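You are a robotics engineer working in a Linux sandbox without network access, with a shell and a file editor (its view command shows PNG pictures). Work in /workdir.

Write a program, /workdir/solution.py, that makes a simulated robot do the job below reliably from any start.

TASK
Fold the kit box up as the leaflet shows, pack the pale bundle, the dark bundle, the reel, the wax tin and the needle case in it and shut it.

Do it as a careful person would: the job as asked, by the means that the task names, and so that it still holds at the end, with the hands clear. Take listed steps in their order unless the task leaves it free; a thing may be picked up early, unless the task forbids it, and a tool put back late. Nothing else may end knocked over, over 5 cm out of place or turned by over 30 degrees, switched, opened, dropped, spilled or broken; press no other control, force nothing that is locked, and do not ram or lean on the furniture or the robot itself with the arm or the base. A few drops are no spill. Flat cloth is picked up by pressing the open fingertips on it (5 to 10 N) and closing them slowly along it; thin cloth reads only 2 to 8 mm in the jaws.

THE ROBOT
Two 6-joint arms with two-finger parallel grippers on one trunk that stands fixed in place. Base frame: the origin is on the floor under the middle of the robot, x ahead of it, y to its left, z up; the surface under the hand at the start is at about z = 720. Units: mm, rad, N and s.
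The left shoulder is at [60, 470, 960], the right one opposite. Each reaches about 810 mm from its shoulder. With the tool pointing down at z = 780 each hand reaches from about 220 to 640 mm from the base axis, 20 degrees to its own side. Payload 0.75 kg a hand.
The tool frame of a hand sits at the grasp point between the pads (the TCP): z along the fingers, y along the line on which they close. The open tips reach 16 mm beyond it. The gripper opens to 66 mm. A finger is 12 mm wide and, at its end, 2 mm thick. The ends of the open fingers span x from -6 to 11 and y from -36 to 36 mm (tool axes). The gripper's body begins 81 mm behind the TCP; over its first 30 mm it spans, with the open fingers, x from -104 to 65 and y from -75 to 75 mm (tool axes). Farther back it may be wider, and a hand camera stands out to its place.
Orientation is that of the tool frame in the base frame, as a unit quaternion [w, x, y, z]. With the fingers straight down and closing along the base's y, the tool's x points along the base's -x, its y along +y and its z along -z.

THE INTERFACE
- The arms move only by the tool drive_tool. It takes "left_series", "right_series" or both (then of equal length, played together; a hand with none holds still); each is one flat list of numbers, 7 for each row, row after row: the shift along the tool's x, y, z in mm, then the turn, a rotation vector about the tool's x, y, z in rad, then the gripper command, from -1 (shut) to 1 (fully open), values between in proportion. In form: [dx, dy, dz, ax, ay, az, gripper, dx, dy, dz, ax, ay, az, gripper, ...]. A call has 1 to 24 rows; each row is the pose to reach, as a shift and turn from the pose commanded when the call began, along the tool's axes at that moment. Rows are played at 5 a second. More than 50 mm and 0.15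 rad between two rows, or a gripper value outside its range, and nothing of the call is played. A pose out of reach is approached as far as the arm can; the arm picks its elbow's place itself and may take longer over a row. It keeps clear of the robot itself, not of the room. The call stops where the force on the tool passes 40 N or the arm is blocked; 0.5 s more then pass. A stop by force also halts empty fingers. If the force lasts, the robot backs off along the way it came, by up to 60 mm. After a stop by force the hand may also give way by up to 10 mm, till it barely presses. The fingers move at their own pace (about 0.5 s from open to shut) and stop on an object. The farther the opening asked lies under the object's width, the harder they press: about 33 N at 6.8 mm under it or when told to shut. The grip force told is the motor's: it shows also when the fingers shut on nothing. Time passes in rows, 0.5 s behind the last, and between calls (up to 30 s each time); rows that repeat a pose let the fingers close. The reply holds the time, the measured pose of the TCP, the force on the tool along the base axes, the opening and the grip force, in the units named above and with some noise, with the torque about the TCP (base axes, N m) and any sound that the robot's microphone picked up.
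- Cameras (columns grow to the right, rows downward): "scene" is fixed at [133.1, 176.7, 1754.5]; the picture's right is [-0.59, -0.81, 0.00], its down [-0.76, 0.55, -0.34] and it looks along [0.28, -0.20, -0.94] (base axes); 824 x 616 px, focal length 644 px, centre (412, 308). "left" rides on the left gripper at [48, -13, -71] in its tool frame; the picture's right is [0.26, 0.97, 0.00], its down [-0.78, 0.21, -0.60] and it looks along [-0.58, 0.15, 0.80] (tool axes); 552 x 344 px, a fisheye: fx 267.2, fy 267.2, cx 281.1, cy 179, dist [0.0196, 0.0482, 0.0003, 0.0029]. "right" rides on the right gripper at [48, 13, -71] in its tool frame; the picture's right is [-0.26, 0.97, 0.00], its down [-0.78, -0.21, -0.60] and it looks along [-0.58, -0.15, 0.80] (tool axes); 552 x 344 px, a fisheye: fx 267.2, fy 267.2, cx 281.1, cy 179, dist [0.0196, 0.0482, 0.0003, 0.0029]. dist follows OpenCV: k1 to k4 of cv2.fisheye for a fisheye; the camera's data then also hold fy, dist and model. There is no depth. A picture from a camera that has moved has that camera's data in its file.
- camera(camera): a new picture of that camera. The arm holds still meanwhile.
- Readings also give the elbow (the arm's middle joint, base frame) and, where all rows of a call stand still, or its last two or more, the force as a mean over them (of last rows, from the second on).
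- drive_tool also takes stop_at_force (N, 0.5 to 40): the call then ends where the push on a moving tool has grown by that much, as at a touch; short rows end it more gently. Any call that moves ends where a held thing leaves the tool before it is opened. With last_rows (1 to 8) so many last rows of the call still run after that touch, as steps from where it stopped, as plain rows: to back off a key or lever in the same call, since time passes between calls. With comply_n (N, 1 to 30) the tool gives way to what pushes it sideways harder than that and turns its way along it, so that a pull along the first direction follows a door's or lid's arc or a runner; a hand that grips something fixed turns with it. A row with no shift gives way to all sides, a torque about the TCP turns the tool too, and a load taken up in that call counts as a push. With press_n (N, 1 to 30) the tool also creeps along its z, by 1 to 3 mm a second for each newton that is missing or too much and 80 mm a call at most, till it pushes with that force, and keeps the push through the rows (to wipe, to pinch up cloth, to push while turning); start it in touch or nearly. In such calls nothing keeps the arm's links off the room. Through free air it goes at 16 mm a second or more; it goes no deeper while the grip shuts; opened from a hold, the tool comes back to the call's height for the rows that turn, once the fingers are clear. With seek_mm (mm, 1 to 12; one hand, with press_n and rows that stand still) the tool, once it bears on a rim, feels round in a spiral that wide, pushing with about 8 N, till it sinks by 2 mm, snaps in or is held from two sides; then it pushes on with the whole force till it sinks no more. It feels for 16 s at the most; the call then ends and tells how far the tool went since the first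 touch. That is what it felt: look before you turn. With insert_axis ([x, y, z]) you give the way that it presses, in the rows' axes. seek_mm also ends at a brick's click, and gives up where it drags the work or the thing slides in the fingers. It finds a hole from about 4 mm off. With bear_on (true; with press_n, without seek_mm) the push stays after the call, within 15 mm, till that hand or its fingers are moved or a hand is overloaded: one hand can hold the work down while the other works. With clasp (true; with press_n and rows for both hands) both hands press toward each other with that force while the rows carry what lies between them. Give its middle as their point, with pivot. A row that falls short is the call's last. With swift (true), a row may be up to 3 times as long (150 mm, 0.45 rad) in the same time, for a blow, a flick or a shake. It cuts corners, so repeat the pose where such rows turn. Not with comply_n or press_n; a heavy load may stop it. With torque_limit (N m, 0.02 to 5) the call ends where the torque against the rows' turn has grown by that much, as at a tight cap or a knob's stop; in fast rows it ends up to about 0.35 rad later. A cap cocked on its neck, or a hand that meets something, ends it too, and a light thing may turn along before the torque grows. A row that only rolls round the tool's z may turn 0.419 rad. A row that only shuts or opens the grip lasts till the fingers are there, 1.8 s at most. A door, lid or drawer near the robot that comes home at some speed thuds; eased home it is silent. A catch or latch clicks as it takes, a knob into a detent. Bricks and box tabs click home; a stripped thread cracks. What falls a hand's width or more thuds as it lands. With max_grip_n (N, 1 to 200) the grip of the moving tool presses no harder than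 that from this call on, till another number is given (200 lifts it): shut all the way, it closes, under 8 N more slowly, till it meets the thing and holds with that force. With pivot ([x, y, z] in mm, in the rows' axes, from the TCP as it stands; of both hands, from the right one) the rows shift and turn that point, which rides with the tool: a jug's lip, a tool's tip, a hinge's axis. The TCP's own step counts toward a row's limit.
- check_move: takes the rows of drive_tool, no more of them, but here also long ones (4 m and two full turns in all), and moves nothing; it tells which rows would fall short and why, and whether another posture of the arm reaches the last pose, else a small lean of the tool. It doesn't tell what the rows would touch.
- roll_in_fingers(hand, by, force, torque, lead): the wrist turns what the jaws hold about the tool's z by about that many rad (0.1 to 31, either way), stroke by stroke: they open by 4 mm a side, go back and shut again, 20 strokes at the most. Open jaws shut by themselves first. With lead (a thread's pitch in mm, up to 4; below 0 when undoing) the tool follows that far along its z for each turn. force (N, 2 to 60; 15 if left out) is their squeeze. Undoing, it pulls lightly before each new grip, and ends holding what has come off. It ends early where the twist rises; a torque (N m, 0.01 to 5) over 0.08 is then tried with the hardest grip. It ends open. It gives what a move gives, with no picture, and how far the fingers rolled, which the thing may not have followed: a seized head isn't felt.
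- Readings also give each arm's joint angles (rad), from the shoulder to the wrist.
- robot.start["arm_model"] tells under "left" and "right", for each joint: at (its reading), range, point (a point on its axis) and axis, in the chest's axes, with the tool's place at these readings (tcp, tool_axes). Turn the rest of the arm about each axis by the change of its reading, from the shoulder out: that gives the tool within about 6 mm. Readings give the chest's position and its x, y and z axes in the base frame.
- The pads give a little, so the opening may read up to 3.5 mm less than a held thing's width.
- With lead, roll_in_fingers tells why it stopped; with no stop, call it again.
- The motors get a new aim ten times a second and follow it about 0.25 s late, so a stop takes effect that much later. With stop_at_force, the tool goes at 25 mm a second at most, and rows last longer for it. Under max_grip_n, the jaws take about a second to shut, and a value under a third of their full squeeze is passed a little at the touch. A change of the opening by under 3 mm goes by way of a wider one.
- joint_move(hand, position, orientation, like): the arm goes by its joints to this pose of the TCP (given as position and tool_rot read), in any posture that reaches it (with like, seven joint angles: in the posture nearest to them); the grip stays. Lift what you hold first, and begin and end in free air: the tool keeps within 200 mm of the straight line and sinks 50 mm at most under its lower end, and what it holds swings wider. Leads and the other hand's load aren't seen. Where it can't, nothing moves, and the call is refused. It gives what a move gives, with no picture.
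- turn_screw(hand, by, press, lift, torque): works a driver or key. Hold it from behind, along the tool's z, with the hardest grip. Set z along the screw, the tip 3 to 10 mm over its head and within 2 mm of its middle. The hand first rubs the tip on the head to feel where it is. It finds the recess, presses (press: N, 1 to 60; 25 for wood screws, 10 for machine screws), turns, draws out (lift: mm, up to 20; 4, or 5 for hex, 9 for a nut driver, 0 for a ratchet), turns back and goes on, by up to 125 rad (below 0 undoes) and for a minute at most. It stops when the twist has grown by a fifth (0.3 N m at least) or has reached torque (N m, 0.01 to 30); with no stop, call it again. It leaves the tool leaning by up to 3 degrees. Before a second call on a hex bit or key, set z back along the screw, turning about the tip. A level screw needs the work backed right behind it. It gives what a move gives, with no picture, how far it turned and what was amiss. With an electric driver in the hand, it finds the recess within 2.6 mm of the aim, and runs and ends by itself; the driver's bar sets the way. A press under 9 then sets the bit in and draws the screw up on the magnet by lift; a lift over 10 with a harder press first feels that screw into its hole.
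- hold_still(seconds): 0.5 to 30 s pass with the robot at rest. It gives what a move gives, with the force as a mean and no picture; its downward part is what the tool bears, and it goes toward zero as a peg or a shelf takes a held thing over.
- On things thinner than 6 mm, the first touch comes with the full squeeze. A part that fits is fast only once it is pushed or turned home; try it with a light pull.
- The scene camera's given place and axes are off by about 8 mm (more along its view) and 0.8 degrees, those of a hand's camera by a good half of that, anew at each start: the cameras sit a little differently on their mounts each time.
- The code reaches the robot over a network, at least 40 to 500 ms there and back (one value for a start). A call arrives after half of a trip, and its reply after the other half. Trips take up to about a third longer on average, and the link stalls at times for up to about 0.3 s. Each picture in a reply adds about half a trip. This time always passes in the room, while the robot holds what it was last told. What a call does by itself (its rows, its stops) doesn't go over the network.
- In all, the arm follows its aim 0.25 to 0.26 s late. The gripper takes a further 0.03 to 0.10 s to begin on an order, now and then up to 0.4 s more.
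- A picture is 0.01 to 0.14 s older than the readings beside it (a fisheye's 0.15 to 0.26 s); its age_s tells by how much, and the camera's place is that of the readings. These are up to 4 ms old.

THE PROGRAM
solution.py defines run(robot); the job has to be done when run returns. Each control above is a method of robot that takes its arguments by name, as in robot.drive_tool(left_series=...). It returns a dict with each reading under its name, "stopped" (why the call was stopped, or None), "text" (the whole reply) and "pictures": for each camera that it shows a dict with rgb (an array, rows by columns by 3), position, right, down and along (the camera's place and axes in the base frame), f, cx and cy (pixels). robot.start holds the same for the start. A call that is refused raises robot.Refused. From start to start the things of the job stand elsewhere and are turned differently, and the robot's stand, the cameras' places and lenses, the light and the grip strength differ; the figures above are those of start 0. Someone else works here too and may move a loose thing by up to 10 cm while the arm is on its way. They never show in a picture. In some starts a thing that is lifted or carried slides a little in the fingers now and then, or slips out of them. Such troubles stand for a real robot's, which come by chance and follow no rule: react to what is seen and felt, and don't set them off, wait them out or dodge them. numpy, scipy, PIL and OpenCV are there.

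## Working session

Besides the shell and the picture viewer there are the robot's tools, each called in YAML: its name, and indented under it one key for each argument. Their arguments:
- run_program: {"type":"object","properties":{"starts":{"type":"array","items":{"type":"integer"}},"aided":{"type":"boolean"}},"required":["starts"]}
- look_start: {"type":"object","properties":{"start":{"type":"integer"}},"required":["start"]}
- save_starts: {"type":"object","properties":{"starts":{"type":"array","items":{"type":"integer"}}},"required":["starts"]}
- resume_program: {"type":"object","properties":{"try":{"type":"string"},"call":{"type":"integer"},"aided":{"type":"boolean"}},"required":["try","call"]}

Start 0 reads:
time: 0.0
left_position: [339.0, 98.5, 1007.8]
left_tool_rot: [-0.004, 0.001, 1.0, 0.007]
left_ft_force: [-0.5, -0.3, -0.1]
left_moment: [-0.04, 0.01, 0.0]
left_grip_width: 66.0
left_finger_force: 0.1
left_joint angles: [0.927, 0.386, 0.0, 1.213, -0.002, 1.56, 0.925]
left_elbow: [160.9, 335.9, 1216.2]
right_position: [326.9, -132.9, 1021.7]
right_tool_rot: [-0.004, -0.003, 1.0, -0.006]
right_ft_force: [-0.3, 0.1, -0.1]
right_moment: [-0.01, -0.01, -0.03]
right_grip_width: 66.0
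right_finger_force: 0.1
right_joint angles: [0.902, 0.255, 0.0, 1.361, 0.0, 1.541, 0.895]
right_elbow: [143.1, -364.9, 1235.0]
chest position: [-0.0, 0.1, 960.0]
chest axes: [[1.0, 0.0, 0.0], [0.0, 1.0, 0.0], [0.0, 0.0, 1.0]]
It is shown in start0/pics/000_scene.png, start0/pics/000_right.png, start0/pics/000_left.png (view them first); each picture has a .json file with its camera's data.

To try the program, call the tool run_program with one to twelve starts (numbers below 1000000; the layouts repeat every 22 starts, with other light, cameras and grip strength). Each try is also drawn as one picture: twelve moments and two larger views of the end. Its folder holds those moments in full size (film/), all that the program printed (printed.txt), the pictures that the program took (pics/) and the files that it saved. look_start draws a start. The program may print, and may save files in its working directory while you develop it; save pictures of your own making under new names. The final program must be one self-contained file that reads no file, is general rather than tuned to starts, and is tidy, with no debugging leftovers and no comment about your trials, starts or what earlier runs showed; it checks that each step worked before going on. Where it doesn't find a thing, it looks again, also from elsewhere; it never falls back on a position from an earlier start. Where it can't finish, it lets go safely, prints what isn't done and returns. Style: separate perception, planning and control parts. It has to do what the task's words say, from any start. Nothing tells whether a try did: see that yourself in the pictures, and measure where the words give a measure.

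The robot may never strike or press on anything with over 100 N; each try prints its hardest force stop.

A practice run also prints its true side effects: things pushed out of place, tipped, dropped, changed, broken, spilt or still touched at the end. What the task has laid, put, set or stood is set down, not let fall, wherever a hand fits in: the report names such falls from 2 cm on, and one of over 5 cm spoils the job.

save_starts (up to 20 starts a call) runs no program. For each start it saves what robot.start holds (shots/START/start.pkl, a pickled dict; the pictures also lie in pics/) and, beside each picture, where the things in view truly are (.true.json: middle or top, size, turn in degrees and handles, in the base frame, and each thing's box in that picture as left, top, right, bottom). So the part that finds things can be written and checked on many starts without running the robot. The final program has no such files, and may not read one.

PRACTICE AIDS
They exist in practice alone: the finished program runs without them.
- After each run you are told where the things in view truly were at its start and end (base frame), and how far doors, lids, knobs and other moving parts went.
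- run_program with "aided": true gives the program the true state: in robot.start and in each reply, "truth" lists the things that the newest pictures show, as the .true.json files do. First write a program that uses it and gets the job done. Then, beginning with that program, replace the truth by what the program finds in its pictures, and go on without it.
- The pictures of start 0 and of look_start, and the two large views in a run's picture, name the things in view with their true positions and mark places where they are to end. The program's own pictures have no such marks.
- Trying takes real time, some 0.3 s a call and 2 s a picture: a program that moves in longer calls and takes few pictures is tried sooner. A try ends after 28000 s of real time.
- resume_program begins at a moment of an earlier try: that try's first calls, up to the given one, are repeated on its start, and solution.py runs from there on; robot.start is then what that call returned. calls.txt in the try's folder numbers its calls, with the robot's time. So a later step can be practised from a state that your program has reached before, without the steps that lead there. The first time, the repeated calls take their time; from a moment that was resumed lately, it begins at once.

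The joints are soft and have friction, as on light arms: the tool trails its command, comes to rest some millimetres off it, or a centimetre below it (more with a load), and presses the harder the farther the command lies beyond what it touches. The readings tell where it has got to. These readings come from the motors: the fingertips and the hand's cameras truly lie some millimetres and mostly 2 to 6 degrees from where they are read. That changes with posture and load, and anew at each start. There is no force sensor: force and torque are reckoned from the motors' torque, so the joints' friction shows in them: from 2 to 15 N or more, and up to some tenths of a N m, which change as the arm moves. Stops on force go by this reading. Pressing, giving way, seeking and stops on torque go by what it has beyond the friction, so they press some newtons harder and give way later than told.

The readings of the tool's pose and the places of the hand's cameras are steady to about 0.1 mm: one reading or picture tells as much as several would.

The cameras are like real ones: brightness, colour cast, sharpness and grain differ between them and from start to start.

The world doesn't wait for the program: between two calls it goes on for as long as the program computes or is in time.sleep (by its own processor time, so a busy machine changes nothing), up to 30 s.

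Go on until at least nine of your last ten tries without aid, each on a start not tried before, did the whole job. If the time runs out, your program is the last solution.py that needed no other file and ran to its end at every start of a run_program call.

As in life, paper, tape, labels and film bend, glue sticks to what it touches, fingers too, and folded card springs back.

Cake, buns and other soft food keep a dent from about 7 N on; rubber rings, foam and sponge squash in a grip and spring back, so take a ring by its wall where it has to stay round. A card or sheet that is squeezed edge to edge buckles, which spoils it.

```bash
cd /workdir && ls -laR . | head -50 && cat start0/pics/*.json; nproc; free -g; python3 -V; pip list 2>/dev/null
```

```text
.:
total 16
drwxr-xr-x  4 agent agent 4096 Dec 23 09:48 .
drwxr-xr-x 22 root  root  4096 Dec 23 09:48 ..
drwxr-xr-x  2 agent agent 4096 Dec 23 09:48 pics
drwxr-xr-x  3 agent agent 4096 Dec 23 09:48 start0

./pics:
total 8
drwxr-xr-x 2 agent agent 4096 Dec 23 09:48 .
drwxr-xr-x 4 agent agent 4096 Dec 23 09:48 ..

./start0:
total 12
drwxr-xr-x 3 agent agent 4096 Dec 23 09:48 .
drwxr-xr-x 4 agent agent 4096 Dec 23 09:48 ..
drwxr-xr-x 2 agent agent 4096 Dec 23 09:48 pics

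./start0/pics:
total 1172
drwxr-xr-x 2 agent agent   4096 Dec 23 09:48 .
drwxr-xr-x 3 agent agent   4096 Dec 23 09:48 ..
-rw-r--r-- 1 agent agent    269 Jan  1  1970 000_left.json
-rw-r--r-- 1 agent agent 250361 Jan  1  1970 000_left.png
-rw-r--r-- 1 agent agent    273 Jan  1  1970 000_right.json
-rw-r--r-- 1 agent agent 281472 Jan  1  1970 000_right.png
-rw-r--r-- 1 agent agent    196 Jan  1  1970 000_scene.json
-rw-r--r-- 1 agent agent 640831 Jan  1  1970 000_scene.png
{"position": [291.3, 84.6, 1078.4], "right": [-0.2519, 0.9676, 0.0162], "down": [0.7818, 0.1937, 0.5926], "along": [0.5703, 0.162, -0.8053], "f": 267.2, "cx": 281.1, "cy": 179.0, "fy": 267.2, "dist": [0.0196, 0.0482, 0.0003, 0.0029], "model": "fisheye", "age_s": 0.223}{"position": [279.3, -119.6, 1092.9], "right": [0.2528, 0.9674, -0.0151], "down": [0.7825, -0.1953, 0.5912], "along": [0.569, -0.1613, -0.8064], "f": 267.2, "cx": 281.1, "cy": 179.0, "fy": 267.2, "dist": [0.0196, 0.0482, 0.0003, 0.0029], "model": "fisheye", "age_s": 0.179}{"position": [133.1, 176.7, 1754.5], "right": [-0.5899, -0.8075, 0.0], "down": [-0.7582, 0.5539, -0.3439], "along": [0.2777, -0.2029, -0.939], "f": 644.4, "cx": 412.0, "cy": 308.0, "age_s": 0.085}2
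               total        used        free      shared  buff/cache   available
Mem:               3           0           3           0           0           3
Swap:              0           0           0
Python 3.13.15
```

View /workdir/start0/pics/000_scene.png

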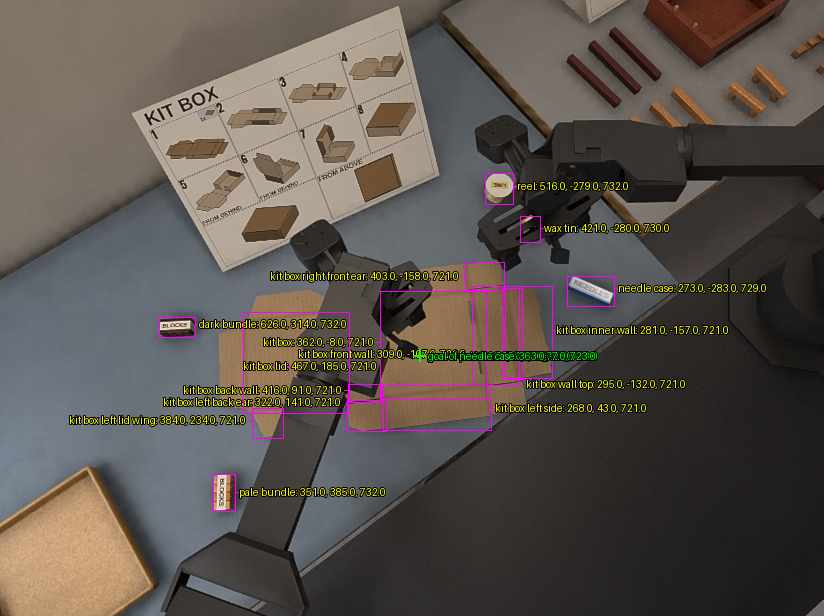

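View /workdir/start0/pics/000_right.png

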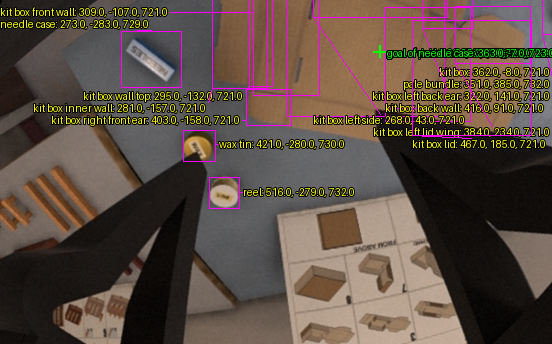

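View /workdir/start0/pics/000_left.png

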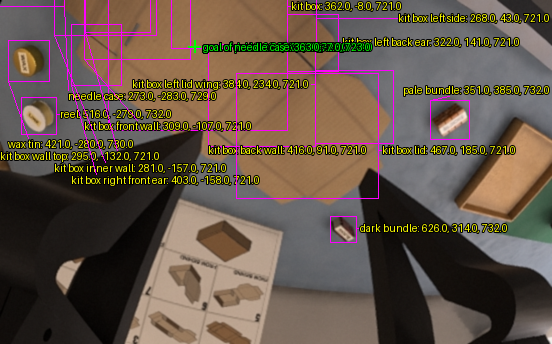

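save_starts:
  starts: [0,1,2,3,4,5,6,7,8,9,10,11,12,13,14,15,16,17,18,19]

```text
shots/0: start.pkl, pics/000_scene.true.json, pics/000_right.true.json, pics/000_left.true.json
shots/1: start.pkl, pics/000_scene.true.json, pics/000_right.true.json, pics/000_left.true.json
shots/2: start.pkl, pics/000_scene.true.json, pics/000_right.true.json, pics/000_left.true.json
shots/3: start.pkl, pics/000_scene.true.json, pics/000_right.true.json, pics/000_left.true.json
shots/4: start.pkl, pics/000_scene.true.json, pics/000_right.true.json, pics/000_left.true.json
shots/5: start.pkl, pics/000_scene.true.json, pics/000_right.true.json, pics/000_left.true.json
shots/6: start.pkl, pics/000_scene.true.json, pics/000_right.true.json, pics/000_left.true.json
shots/7: start.pkl, pics/000_scene.true.json, pics/000_right.true.json, pics/000_left.true.json
shots/8: start.pkl, pics/000_scene.true.json, pics/000_right.true.json, pics/000_left.true.json
shots/9: start.pkl, pics/000_scene.true.json, pics/000_right.true.json, pics/000_left.true.json
shots/10: start.pkl, pics/000_scene.true.json, pics/000_right.true.json, pics/000_left.true.json
shots/11: start.pkl, pics/000_scene.true.json, pics/000_right.true.json, pics/000_left.true.json
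shots/12: start.pkl, pics/000_scene.true.json, pics/000_right.true.json, pics/000_left.true.json
shots/13: start.pkl, pics/000_scene.true.json, pics/000_right.true.json, pics/000_left.true.json
shots/14: start.pkl, pics/000_scene.true.json, pics/000_right.true.json, pics/000_left.true.json
shots/15: start.pkl, pics/000_scene.true.json, pics/000_right.true.json, pics/000_left.true.json
shots/16: start.pkl, pics/000_scene.true.json, pics/000_right.true.json, pics/000_left.true.json
shots/17: start.pkl, pics/000_scene.true.json, pics/000_right.true.json, pics/000_left.true.json
shots/18: start.pkl, pics/000_scene.true.json, pics/000_right.true.json, pics/000_left.true.json
shots/19: start.pkl, pics/000_scene.true.json, pics/000_right.true.json, pics/000_left.true.json
```

look_start:
  start: 1

```text
time: 0.0
left_position: [337.8, 100.6, 998.6]
left_tool_rot: [-0.004, 0.003, 1.0, 0.006]
left_ft_force: [0.3, -0.1, 0.5]
left_moment: [-0.01, -0.01, -0.02]
left_grip_width: 66.0
left_finger_force: 0.1
left_joint angles: [0.927, 0.379, 0.0, 1.255, 0.0, 1.525, 0.92]
left_elbow: [160.0, 337.0, 1217.0]
right_position: [361.4, -207.6, 1032.4]
right_tool_rot: [-0.004, -0.002, 1.0, -0.003]
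right_ft_force: [0.5, -0.2, 0.5]
right_moment: [0.03, 0.03, -0.05]
right_grip_width: 66.0
right_finger_force: 0.0
right_joint angles: [0.716, 0.145, 0.0, 1.48, 0.002, 1.529, 0.712]
right_elbow: [137.0, -403.1, 1248.2]
chest position: [-0.1, -0.0, 960.0]
chest axes: [[1.0, 0.0, 0.0], [0.0, 1.0, 0.0], [0.0, 0.0, 1.0]]
pictures: runs/002_start1/pics/000_scene.png, runs/002_start1/pics/000_right.png, runs/002_start1/pics/000_left.png
```

```bash
cd /workdir && ls shots/0 shots/0/pics && cat shots/0/pics/000_scene.true.json && python3 -c "
import pickle
d=pickle.load(open('shots/0/start.pkl','rb'))
for k,v in d.items():
    if k=='pictures':
        for c,p in v.items(): print(c,{a:(b if a!='rgb' else b.shape) for a,b in p.items()})
    else: print(k,v)
"; python3 -c "
import numpy, scipy, cv2, PIL
print(numpy.__version__, scipy.__version__, cv2.__version__, PIL.__version__)
import matplotlib"
```

```text
shots/0:
pics
start.pkl

shots/0/pics:
000_left.json
000_left.png
000_left.true.json
000_right.json
000_right.png
000_right.true.json
000_scene.json
000_scene.png
000_scene.true.json
{"time_s": 0.0, "things": [{"name": "kit box", "centre": [362.0, -8.0, 721.0], "size": [163.0, 173.0, 3.0], "yaw": -29.0, "tilt": 0, "foot_top_z": [720.0, 723.0], "box": [380, 291, 487, 399]}, {"name": "pale bundle", "centre": [351.0, 385.0, 732.0], "size": [25.0, 51.0, 25.0], "yaw": 58.0, "tilt": 0, "foot_top_z": [720.0, 745.0], "box": [213, 474, 235, 511]}, {"name": "kit box inside", "top": [363.0, -7.0, 723.0], "size": [136.0, 136.0], "yaw": -29.0}, {"name": "dark bundle", "centre": [626.0, 314.0, 732.0], "size": [25.0, 51.0, 25.0], "yaw": 147.0, "tilt": 0, "foot_top_z": [720.0, 745.0], "box": [159, 317, 195, 337]}, {"name": "reel", "centre": [516.0, -279.0, 732.0], "size": [48.0, 48.0, 24.0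], "yaw": 50.0, "tilt": 0, "foot_top_z": [720.0, 744.0], "box": [485, 173, 513, 204]}, {"name": "wax tin", "centre": [421.0, -280.0, 730.0], "size": [46.0, 46.0, 21.0], "yaw": 0.0, "tilt": 0, "foot_top_z": [720.0, 741.0], "box": [520, 216, 540, 242]}, {"name": "needle case", "centre": [273.0, -283.0, 729.0], "size": [75.0, 22.0, 18.0], "yaw": -152.0, "tilt": 0, "foot_top_z": [720.0, 738.0], "box": [567, 276, 614, 306]}, {"name": "kit box left back ear", "centre": [322.0, 141.0, 721.0], "handles": [[341.0, 156.0, 721.0]], "moves": "turns", "axis": [0.88, -0.48, 0.0], "pivot": [307.0, 116.0, 721.0], "now": 0.0, "shut_open": [90.0, 0.0], "box": [347, 400, 386, 431]}, {"name": "kit box back wall", "centre": [416.0, 91.0, 721.0], "moves": "turns", "axis": [0.88, -0.48, 0.0], "pivot": [404.0, 68.0, 721.0], "now": -0.0, "shut_open": [90.0, 0.0], "box": [348, 384, 381, 402]}, {"name": "kit box left side", "centre": [268.0, 43.0, 721.0], "moves": "turns", "axis": [0.48, 0.88, 0.0], "pivot": [291.0, 31.0, 721.0], "now": -0.0, "shut_open": [90.0, 0.0], "box": [383, 385, 491, 430]}, {"name": "kit box front wall", "centre": [309.0, -107.0, 721.0], "moves": "turns", "axis": [-0.88, 0.48, 0.0], "pivot": [321.0, -84.0, 721.0], "now": -0.0, "shut_open": [90.0, 0.0], "box": [472, 286, 519, 385]}, {"name": "kit box wall top", "centre": [295.0, -132.0, 721.0], "moves": "turns", "axis": [-0.88, 0.48, 0.0], "pivot": [297.0, -129.0, 721.0], "now": -0.0, "shut_open": [90.0, 0.0], "box": [502, 288, 522, 379]}, {"name": "kit box inner wall", "centre": [281.0, -157.0, 721.0], "handles": [[273.0, -172.0, 721.0]], "moves": "turns", "axis": [-0.88, 0.48, 0.0], "pivot": [293.0, -135.0, 721.0], "now": -0.0, "shut_open": [90.0, 0.0], "box": [505, 286, 552, 378]}, {"name": "kit box right front ear", "centre":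 [403.0, -158.0, 721.0], "handles": [[388.0, -176.0, 721.0]], "moves": "turns", "axis": [-0.88, 0.48, 0.0], "pivot": [417.0, -133.0, 721.0], "now": -0.0, "shut_open": [90.0, 0.0], "box": [465, 262, 504, 290]}, {"name": "kit box left lid wing", "centre": [384.0, 234.0, 721.0], "handles": [[376.0, 251.0, 721.0]], "moves": "turns", "axis": [0.48, 0.88, 0.0], "pivot": [400.0, 221.0, 721.0], "now": 0.0, "shut_open": [90.0, 0.0], "box": [252, 408, 283, 438]}, {"name": "kit box lid", "centre": [467.0, 185.0, 721.0], "moves": "turns", "axis": [0.88, -0.48, 0.0], "pivot": [428.0, 113.0, 721.0], "now": 0.0, "shut_open": [90.0, 0.0], "box": [243, 312, 349, 413]}]}stopped None
text time: 0.0
left_position: [339.0, 98.5, 1007.8]
left_tool_rot: [-0.004, 0.001, 1.0, 0.007]
left_ft_force: [-0.5, -0.3, -0.1]
left_moment: [-0.04, 0.01, 0.0]
left_grip_width: 66.0
left_finger_force: 0.1
left_joint angles: [0.927, 0.386, 0.0, 1.213, -0.002, 1.56, 0.925]
left_elbow: [160.9, 335.9, 1216.2]
right_position: [326.9, -132.9, 1021.7]
right_tool_rot: [-0.004, -0.003, 1.0, -0.006]
right_ft_force: [-0.3, 0.1, -0.1]
right_moment: [-0.01, -0.01, -0.03]
right_grip_width: 66.0
right_finger_force: 0.1
right_joint angles: [0.902, 0.255, 0.0, 1.361, 0.0, 1.541, 0.895]
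right_elbow: [143.1, -364.9, 1235.0]
chest position: [-0.0, 0.1, 960.0]
chest axes: [[1.0, 0.0, 0.0], [0.0, 1.0, 0.0], [0.0, 0.0, 1.0]]
time 0.0
left_position [339.0, 98.5, 1007.8]
left_tool_rot [-0.004, 0.001, 1.0, 0.007]
left_ft_force [-0.5, -0.3, -0.1]
left_moment [-0.04, 0.01, 0.0]
left_grip_width 66.0
left_finger_force 0.1
left_joint angles [0.927, 0.386, 0.0, 1.213, -0.002, 1.56, 0.925]
left_elbow [160.9, 335.9, 1216.2]
right_position [326.9, -132.9, 1021.7]
right_tool_rot [-0.004, -0.003, 1.0, -0.006]
right_ft_force [-0.3, 0.1, -0.1]
right_moment [-0.01, -0.01, -0.03]
right_grip_width 66.0
right_finger_force 0.1
right_joint angles [0.902, 0.255, 0.0, 1.361, 0.0, 1.541, 0.895]
right_elbow [143.1, -364.9, 1235.0]
chest position [-0.0, 0.1, 960.0]
chest axes [[1.0, 0.0, 0.0], [0.0, 1.0, 0.0], [0.0, 0.0, 1.0]]
scene {'position': array([ 133.1,  176.7, 1754.5]), 'right': array([-0.5899, -0.8075,  0.    ]), 'down': array([-0.7582,  0.5539, -0.3439]), 'along': array([ 0.2777, -0.2029, -0.939 ]), 'f': 644.4, 'cx': 412.0, 'cy': 308.0, 'age_s': 0.085, 'rgb': (616, 824, 3)}
right {'position': array([ 279.3, -119.6, 1092.9]), 'right': array([ 0.2528,  0.9674, -0.0151]), 'down': array([ 0.7825, -0.1953,  0.5912]), 'along': array([ 0.569 , -0.1613, -0.8064]), 'f': 267.2, 'cx': 281.1, 'cy': 179.0, 'fy': 267.2, 'dist': array([0.0196, 0.0482, 0.0003, 0.0029]), 'model': 'fisheye', 'age_s': 0.179, 'rgb': (344, 552, 3)}
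left {'position': array([ 291.3,   84.6, 1078.4]), 'right': array([-0.2519,  0.9676,  0.0162]), 'down': array([0.7818, 0.1937, 0.5926]), 'along': array([ 0.5703,  0.162 , -0.8053]), 'f': 267.2, 'cx': 281.1, 'cy': 179.0, 'fy': 267.2, 'dist': array([0.0196, 0.0482, 0.0003, 0.0029]), 'model': 'fisheye', 'age_s': 0.223, 'rgb': (344, 552, 3)}
arm_model {'left': {'at': [0.92747, 0.38519, 0.0, 1.21265, -0.00175, 1.56067, 0.92485], 'range': [[-3.05433, 3.05433], [-1.81514, 1.22173], [0.0, 0.0], [0.03491, 3.10669], [-3.05433, 3.05433], [-1.8326, 2.19911], [-3.05433, 3.05433]], 'point': [[60.0, 470.0, -48.0], [60.0, 470.0, 0.0], [60.0, 470.0, 0.0], [160.7, 335.7, 255.6], [280.7, 175.7, 250.2], [340.6, 95.7, 247.5], [339.7, 97.2, 142.8]], 'axis': [[0.0, 0.0, -1.0], [0.8001, 0.5999, 0.0], [0.0, 0.0, 0.0], [0.8001, 0.5999, 0.0], [-0.5997, 0.7998, 0.027], [0.8001, 0.5998, 0.0017], [0.0087, -0.0145, 0.9999]], 'slides': [False, False, False, False, False, False, False], 'tcp': [338.9, 98.6, 47.8], 'tool_axes': [[-1.0, 0.0018, 0.008], [0.0019, 0.9999, 0.0145], [-0.0079, 0.0145, -0.9999]]}, 'right': {'at': [0.90146, 0.25569, 0.0, 1.36101, -0.00017, 1.5413, 0.89553], 'range': [[-3.05433, 3.05433], [-1.81514, 1.22173], [0.0, 0.0], [0.03491, 3.10669], [-3.05433, 3.05433], [-1.8326, 2.19911], [-3.05433, 3.05433]], 'point': [[60.0, -470.0, -48.1], [60.0, -470.0, 0.0], [60.0, -470.0, 0.0], [142.8, -365.3, 275.2], [266.8, -208.6, 266.0], [328.7, -130.3, 261.4], [327.7, -131.6, 156.7]], 'axis': [[0.0, 0.0, 1.0], [-0.7843, 0.6204, 0.0], [0.0, 0.0, 0.0], [-0.7843, 0.6204, 0.0], [0.6197, 0.7835, -0.0459], [-0.7843, 0.6204, -0.0001], [-0.0102, -0.013, -0.9999]], 'slides': [False, False, False, False, False, False, False], 'tcp': [326.8, -132.9, 61.7], 'tool_axes': [[-0.9999, -0.0051, 0.0094], [-0.0052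, 0.9999, -0.013], [-0.0094, -0.013, -0.9999]]}}
2.3.5 1.16.1 4.12.0 12.3.0Traceback (most recent call last):
  File "<string>", line 4, in <module>
    import matplotlib
ModuleNotFoundError: No module named 'matplotlib'
```

View /workdir/runs/002_start1/pics/000_scene.png

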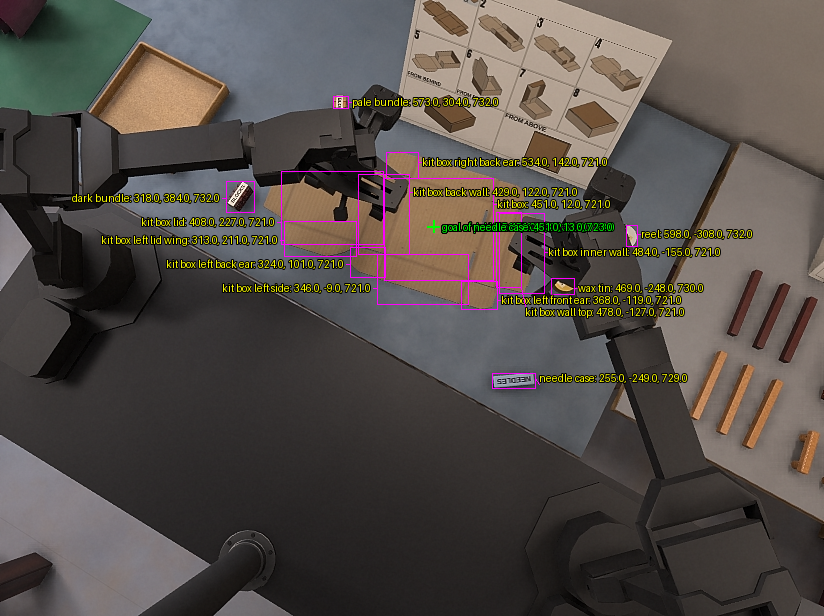

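```bash
cd /workdir && mkdir -p dev tmp && python3 -c "
import json,pickle,numpy as np,cv2
for s in range(20):
    d=pickle.load(open(f'shots/{s}/start.pkl','rb'))
    T={}
    for c in ['scene','left','right']:
        for t in json.load(open(f'shots/{s}/pics/000_{c}.true.json'))['things']: T[t['name']]=t
    print(s,'cam',d['pictures']['scene']['position'],d['pictures']['scene']['f'], d['chest position'])
    for n,t in T.items():
        if 'yaw' in t: print('    ',n,t.get('centre',t.get('top')),t['size'],t['yaw'])
    print('    ',[n[8:] for n,t in T.items() if 'yaw' not in t])
"
python3 -c "
import cv2,numpy as np
ims=[cv2.resize(cv2.imread(f'/workdir/shots/{s}/pics/000_scene.png'),(549,410),interpolation=cv2.INTER_AREA) for s in range(20)]
cv2.imwrite('/workdir/tmp/all0.png',np.vstack([np.hstack(ims[i*3:i*3+3]) for i in range(3)]))
cv2.imwrite('/workdir/tmp/all1.png',np.vstack([np.hstack(ims[i*3+9:i*3+12]) for i in range(3)]))
a=cv2.imread('/workdir/shots/0/pics/000_scene.png')[0:280,120:450]
cv2.imwrite('/workdir/tmp/leaf.png',cv2.resize(a,None,fx=4,fy=4,interpolation=cv2.INTER_CUBIC))
"
```

```text
0 cam [ 133.1  176.7 1754.5] 644.4 [-0.0, 0.1, 960.0]
     kit box [362.0, -8.0, 721.0] [163.0, 173.0, 3.0] -29.0
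     pale bundle [351.0, 385.0, 732.0] [25.0, 51.0, 25.0] 58.0
     kit box inside [363.0, -7.0, 723.0] [136.0, 136.0] -29.0
     dark bundle [626.0, 314.0, 732.0] [25.0, 51.0, 25.0] 147.0
     reel [516.0, -279.0, 732.0] [48.0, 48.0, 24.0] 50.0
     wax tin [421.0, -280.0, 730.0] [46.0, 46.0, 21.0] 0.0
     needle case [273.0, -283.0, 729.0] [75.0, 22.0, 18.0] -152.0
     ['left back ear', 'back wall', 'left side', 'front wall', 'wall top', 'inner wall', 'right front ear', 'left lid wing', 'lid']
1 cam [ 110.7 -126.7 1760.5] 560.3 [-0.1, -0.0, 960.0]
     kit box [451.0, 12.0, 721.0] [163.0, 173.0, 3.0] 11.0
     pale bundle [573.0, 304.0, 732.0] [25.0, 51.0, 25.0] 118.0
     kit box inside [451.0, 13.0, 723.0] [136.0, 136.0] 11.0
     dark bundle [318.0, 384.0, 732.0] [25.0, 51.0, 25.0] -92.0
     reel [598.0, -308.0, 732.0] [48.0, 48.0, 24.0] -92.0
     wax tin [469.0, -248.0, 730.0] [46.0, 46.0, 21.0] 159.0
     needle case [255.0, -249.0, 729.0] [75.0, 22.0, 18.0] 124.0
     ['left back ear', 'back wall', 'left lid wing', 'left side', 'lid', 'left front ear', 'inner wall', 'wall top', 'right back ear']
2 cam [  46.4 -450.3 2204.3] 846.2 [-0.0, -0.0, 959.9]
     kit box [466.0, 5.0, 721.0] [163.0, 173.0, 3.0] 14.0
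     pale bundle [586.0, 388.0, 732.0] [25.0, 51.0, 25.0] 92.0
     kit box inside [466.0, 7.0, 723.0] [136.0, 136.0] 14.0
     dark bundle [398.0, 317.0, 735.0] [25.0, 51.0, 25.0] 19.0
     reel [643.0, -360.0, 732.0] [48.0, 48.0, 24.0] -128.0
     wax tin [414.0, -312.0, 730.0] [46.0, 46.0, 21.0] 114.0
     needle case [548.0, -272.0, 729.0] [75.0, 22.0, 18.0] -120.0
     ['left back ear', 'back wall', 'left side', 'left lid wing', 'lid', 'right back ear', 'left front ear', 'right lid wing', 'lid flap']
3 cam [ 126.3  161.3 1717.6] 670.8 [0.3, 0.2, 960.1]
     kit box [433.0, -83.0, 721.0] [163.0, 173.0, 3.0] 22.0
     pale bundle [619.0, 282.0, 732.0] [25.0, 51.0, 25.0] 9.0
     kit box inside [433.0, -81.0, 723.0] [136.0, 136.0] 22.0
     dark bundle [509.0, 382.0, 732.0] [25.0, 51.0, 25.0] 40.0
     reel [548.0, -314.0, 732.0] [48.0, 48.0, 24.0] -133.0
     wax tin [424.0, -406.0, 730.0] [46.0, 46.0, 21.0] 172.0
     needle case [599.0, -400.0, 729.0] [75.0, 22.0, 18.0] -158.0
     ['lid', 'back wall', 'right lid wing', 'right back ear', 'left lid wing', 'left front ear', 'lid flap', 'left back ear', 'inner wall']
4 cam [  84.1  105.8 1780.7] 673.1 [-0.1, -0.2, 959.9]
     kit box [475.0, -142.0, 721.0] [163.0, 173.0, 3.0] 18.0
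     pale bundle [536.0, 361.0, 732.0] [25.0, 51.0, 25.0] 136.0
     kit box inside [475.0, -140.0, 723.0] [136.0, 136.0] 18.0
     dark bundle [561.0, 293.0, 732.0] [25.0, 51.0, 25.0] -104.0
     reel [427.0, -455.0, 732.0] [48.0, 48.0, 24.0] 63.0
     wax tin [617.0, -456.0, 730.0] [46.0, 46.0, 21.0] -81.0
     needle case [324.0, -326.0, 729.0] [75.0, 22.0, 18.0] 21.0
     ['left lid wing', 'lid', 'left back ear', 'back wall', 'lid flap', 'right lid wing', 'right back ear', 'left side', 'left front ear']
5 cam [ 263.7   67.2 1781.9] 590.9 [0.1, 0.1, 960.2]
     kit box [475.0, -52.0, 721.0] [163.0, 173.0, 3.0] 24.0
     pale bundle [389.0, 328.0, 732.0] [25.0, 51.0, 25.0] 11.0
     kit box inside [474.0, -51.0, 723.0] [136.0, 136.0] 24.0
     dark bundle [582.0, 304.0, 732.0] [25.0, 51.0, 25.0] -165.0
     reel [395.0, -303.0, 732.0] [48.0, 48.0, 24.0] -8.0
     wax tin [578.0, -300.0, 730.0] [46.0, 46.0, 21.0] 66.0
     needle case [624.0, -420.0, 729.0] [75.0, 22.0, 18.0] -153.0
     ['left lid wing', 'lid', 'left back ear', 'back wall', 'lid flap', 'left front ear', 'right lid wing', 'left side', 'right back ear']
6 cam [ -37.5  357.4 2103.6] 846.2 [0.1, 0.0, 960.1]
     kit box [446.0, 14.0, 721.0] [163.0, 173.0, 3.0] -1.0
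     pale bundle [539.0, 468.0, 732.0] [25.0, 51.0, 25.0] 154.0
     kit box inside [446.0, 16.0, 723.0] [136.0, 136.0] -1.0
     dark bundle [367.0, 518.0, 732.0] [25.0, 51.0, 25.0] -161.0
     reel [308.0, -202.0, 732.0] [48.0, 48.0, 24.0] -124.0
     wax tin [625.0, -162.0, 730.0] [46.0, 46.0, 21.0] -117.0
     needle case [397.0, -245.0, 729.0] [75.0, 22.0, 18.0] 159.0
     ['left front ear', 'left side', 'front wall', 'left lid wing', 'wall top', 'inner wall', 'left back ear', 'lid', 'back wall']
7 cam [ 1.1000e+00 -1.3960e+02  2.0759e+03] 846.2 [0.1, -0.0, 959.9]
     kit box [447.0, -69.0, 722.0] [163.0, 173.0, 3.0] 5.0
     pale bundle [726.0, 309.0, 732.0] [25.0, 51.0, 25.0] 5.0
     kit box inside [447.0, -67.0, 723.0] [136.0, 136.0] 5.0
     dark bundle [612.0, 300.0, 732.0] [25.0, 51.0, 25.0] 97.0
     reel [710.0, -340.0, 732.0] [48.0, 48.0, 24.0] 141.0
     wax tin [363.0, -347.0, 730.0] [46.0, 46.0, 21.0] -54.0
     needle case [579.0, -380.0, 729.0] [75.0, 22.0, 18.0] -164.0
     ['left front ear', 'left lid wing', 'wall top', 'front wall', 'left back ear', 'inner wall', 'lid', 'left side', 'back wall']
8 cam [  92.3  343.3 1739.8] 752.0 [-0.1, 0.0, 960.1]
     kit box [409.0, 28.0, 722.0] [163.0, 173.0, 3.0] 28.0
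     pale bundle [406.0, 515.0, 732.0] [25.0, 51.0, 25.0] 154.0
     kit box inside [408.0, 29.0, 723.0] [136.0, 136.0] 28.0
     dark bundle [456.0, 402.0, 732.0] [25.0, 51.0, 25.0] 76.0
     reel [312.0, -204.0, 732.0] [48.0, 48.0, 24.0] 7.0
     wax tin [556.0, -225.0, 730.0] [46.0, 46.0, 21.0] 81.0
     needle case [424.0, -249.0, 729.0] [75.0, 22.0, 18.0] -127.0
     ['left front ear', 'left side', 'front wall', 'wall top', 'inner wall', 'left back ear', 'lid', 'right lid wing', 'back wall']
9 cam [ 309.1  415.6 1865.2] 649.5 [-0.2, 0.1, 959.8]
     kit box [353.0, -118.0, 722.0] [163.0, 173.0, 3.0] -9.0
     pale bundle [599.0, 337.0, 732.0] [25.0, 51.0, 25.0] -78.0
     kit box inside [354.0, -117.0, 723.0] [136.0, 136.0] -9.0
     dark bundle [566.0, 121.0, 732.0] [25.0, 51.0, 25.0] -5.0
     reel [579.0, -467.0, 732.0] [48.0, 48.0, 24.0] 12.0
     wax tin [577.0, -384.0, 730.0] [46.0, 46.0, 21.0] -7.0
     needle case [416.0, -492.0, 729.0] [75.0, 22.0, 18.0] -44.0
     gift tray [450.0, 485.0, 734.0] [212.0, 212.0, 28.0] -90.0
     ['inner wall', 'wall top', 'front wall', 'right front ear', 'left front ear', 'right side', 'left side', 'back wall']
10 cam [ 136.8  -67.5 1740.7] 781.6 [0.0, 0.1, 960.1]
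     kit box [455.0, -10.0, 722.0] [163.0, 173.0, 3.0] 22.0
     pale bundle [590.0, 184.0, 732.0] [25.0, 51.0, 25.0] 34.0
     kit box inside [454.0, -8.0, 723.0] [136.0, 136.0] 22.0
     dark bundle [572.0, 327.0, 732.0] [25.0, 51.0, 25.0] -18.0
     reel [695.0, -396.0, 732.0] [48.0, 48.0, 24.0] 131.0
     wax tin [375.0, -395.0, 730.0] [46.0, 46.0, 21.0] -15.0
     needle case [537.0, -303.0, 729.0] [75.0, 22.0, 18.0] -127.0
     ['left front ear', 'left back ear', 'back wall', 'left side', 'left lid wing', 'lid', 'inner wall', 'wall top', 'front wall']
11 cam [  41.4 -152.5 2140.4] 846.2 [-0.0, -0.0, 960.1]
     kit box [384.0, -204.0, 722.0] [163.0, 173.0, 3.0] 15.0
     pale bundle [672.0, 260.0, 732.0] [25.0, 51.0, 25.0] 154.0
     kit box inside [383.0, -202.0, 723.0] [136.0, 136.0] 15.0
     dark bundle [674.0, 152.0, 732.0] [25.0, 51.0, 25.0] 51.0
     reel [601.0, -469.0, 732.0] [48.0, 48.0, 24.0] -61.0
     wax tin [552.0, -379.0, 730.0] [46.0, 46.0, 21.0] 15.0
     needle case [485.0, -468.0, 729.0] [75.0, 22.0, 18.0] 104.0
     ['front wall', 'lid', 'wall top', 'left lid wing', 'lid flap', 'left front ear', 'inner wall', 'left side', 'right lid wing']
12 cam [ 109.6  -18.9 1839.1] 846.2 [-0.0, -0.0, 959.9]
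     kit box [459.0, -46.0, 721.0] [163.0, 173.0, 3.0] -7.0
     pale bundle [339.0, 330.0, 732.0] [25.0, 51.0, 25.0] -134.0
     kit box inside [459.0, -44.0, 723.0] [136.0, 136.0] -7.0
     dark bundle [512.0, 343.0, 732.0] [25.0, 51.0, 25.0] 125.0
     reel [617.0, -240.0, 732.0] [48.0, 48.0, 24.0] 106.0
     wax tin [440.0, -348.0, 730.0] [46.0, 46.0, 21.0] -41.0
     needle case [711.0, -336.0, 729.0] [75.0, 22.0, 18.0] -16.0
     pale slat [463.0, -556.0, 748.0] [13.0, 134.0, 16.0] -90.0
     notched bearer [405.0, -1010.0, 749.0] [194.0, 13.0, 18.0] -88.0
     ['left back ear', 'left lid wing', 'back wall', 'lid', 'left side']
13 cam [ -61.1  -36.5 2093. ] 846.2 [-0.1, 0.0, 960.0]
     kit box [479.0, -29.0, 721.0] [163.0, 173.0, 3.0] 11.0
     pale bundle [573.0, 300.0, 732.0] [25.0, 51.0, 25.0] -73.0
     kit box inside [479.0, -27.0, 723.0] [136.0, 136.0] 11.0
     dark bundle [463.0, 393.0, 732.0] [25.0, 51.0, 25.0] -102.0
     reel [625.0, -388.0, 732.0] [48.0, 48.0, 24.0] 42.0
     wax tin [649.0, -262.0, 730.0] [46.0, 46.0, 21.0] -130.0
     needle case [340.0, -301.0, 729.0] [75.0, 22.0, 18.0] -179.0
     ['inner wall', 'wall top', 'left front ear', 'front wall', 'left back ear', 'left lid wing', 'right front ear', 'back wall', 'lid']
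14 cam [  68.5  -68.8 1751.8] 784.7 [-0.0, -0.1, 959.9]
     kit box [382.0, 19.0, 721.0] [163.0, 173.0, 3.0] -12.0
     pale bundle [553.0, 502.0, 732.0] [25.0, 51.0, 25.0] -164.0
     kit box inside [383.0, 20.0, 723.0] [136.0, 136.0] -12.0
     dark bundle [305.0, 445.0, 732.0] [25.0, 51.0, 25.0] 53.0
     reel [526.0, -275.0, 732.0] [48.0, 48.0, 24.0] 86.0
     wax tin [336.0, -232.0, 730.0] [46.0, 46.0, 21.0] 107.0
     needle case [420.0, -246.0, 729.0] [75.0, 22.0, 18.0] -31.0
     ['back wall', 'lid', 'left back ear', 'left lid wing', 'front wall', 'wall top', 'inner wall', 'left front ear', 'right back ear']
15 cam [ 208.9  106.  1800.4] 680.5 [0.1, -0.1, 960.0]
     kit box [423.0, -22.0, 721.0] [163.0, 173.0, 3.0] -12.0
     pale bundle [467.0, 399.0, 732.0] [25.0, 51.0, 25.0] -169.0
     kit box inside [423.0, -20.0, 723.0] [136.0, 136.0] -12.0
     dark bundle [532.0, 443.0, 732.0] [25.0, 51.0, 25.0] -21.0
     reel [463.0, -301.0, 732.0] [48.0, 48.0, 24.0] -7.0
     wax tin [310.0, -220.0, 730.0] [46.0, 46.0, 21.0] 170.0
     needle case [333.0, -311.0, 729.0] [75.0, 22.0, 18.0] -82.0
     ['wall top', 'inner wall', 'front wall', 'left front ear', 'right front ear', 'left lid wing', 'left back ear', 'lid', 'back wall']
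16 cam [ 189.6   12.4 1811.2] 696.6 [0.0, -0.1, 960.2]
     kit box [454.0, -114.0, 721.0] [163.0, 173.0, 3.0] 17.0
     pale bundle [310.0, 391.0, 732.0] [25.0, 51.0, 25.0] 64.0
     kit box inside [453.0, -113.0, 723.0] [136.0, 136.0] 17.0
     dark bundle [574.0, 374.0, 732.0] [25.0, 51.0, 25.0] -117.0
     reel [307.0, -324.0, 732.0] [48.0, 48.0, 24.0] 60.0
     wax tin [498.0, -309.0, 733.0] [46.0, 46.0, 21.0] 14.0
     needle case [385.0, -348.0, 729.0] [75.0, 22.0, 18.0] -117.0
     ['inner wall', 'wall top', 'front wall', 'left front ear', 'lid', 'left lid wing', 'right front ear', 'lid flap', 'left side']
17 cam [-509.7 1485.8 2082.9] 846.2 [0.1, -0.1, 959.9]
     kit box [417.0, -19.0, 722.0] [163.0, 173.0, 3.0] 147.0
     pale bundle [469.0, 228.0, 732.0] [25.0, 51.0, 25.0] -74.0
     kit box inside [416.0, -21.0, 723.0] [136.0, 136.0] 147.0
     dark bundle [461.0, 298.0, 732.0] [25.0, 51.0, 25.0] 136.0
     reel [475.0, -337.0, 732.0] [48.0, 48.0, 24.0] -74.0
     wax tin [694.0, -339.0, 730.0] [46.0, 46.0, 21.0] -137.0
     needle case [584.0, -345.0, 729.0] [75.0, 22.0, 18.0] -53.0
     ['left lid wing', 'lid', 'left back ear', 'back wall', 'right side', 'lid flap', 'right lid wing', 'right back ear', 'right front ear']
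18 cam [ -45.  -228.9 2062.1] 846.2 [0.0, 0.2, 960.1]
     kit box [465.0, -100.0, 721.0] [163.0, 173.0, 3.0] -3.0
     pale bundle [586.0, 299.0, 732.0] [25.0, 51.0, 25.0] -19.0
     kit box inside [465.0, -98.0, 723.0] [136.0, 136.0] -3.0
     dark bundle [437.0, 289.0, 732.0] [25.0, 51.0, 25.0] -81.0
     reel [645.0, -357.0, 732.0] [48.0, 48.0, 24.0] -29.0
     wax tin [450.0, -421.0, 730.0] [46.0, 46.0, 21.0] -131.0
     needle case [368.0, -326.0, 729.0] [75.0, 22.0, 18.0] -17.0
     ['wall top', 'front wall', 'inner wall', 'left front ear', 'left side', 'right front ear', 'left back ear', 'left lid wing', 'lid']
19 cam [  46.6  -77.  2105.3] 846.2 [-0.1, -0.1, 960.0]
     kit box [460.0, -165.0, 721.0] [163.0, 173.0, 3.0] 15.0
     pale bundle [346.0, 221.0, 732.0] [25.0, 51.0, 25.0] 169.0
     kit box inside [459.0, -163.0, 723.0] [136.0, 136.0] 15.0
     dark bundle [506.0, 198.0, 732.0] [25.0, 51.0, 25.0] -105.0
     reel [749.0, -333.0, 732.0] [48.0, 48.0, 24.0] -77.0
     wax tin [444.0, -417.0, 730.0] [46.0, 46.0, 21.0] 30.0
     needle case [310.0, -334.0, 729.0] [75.0, 22.0, 18.0] -74.0
     ['left front ear', 'inner wall', 'wall top', 'front wall', 'left side', 'right front ear', 'left lid wing', 'left back ear', 'lid']
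```

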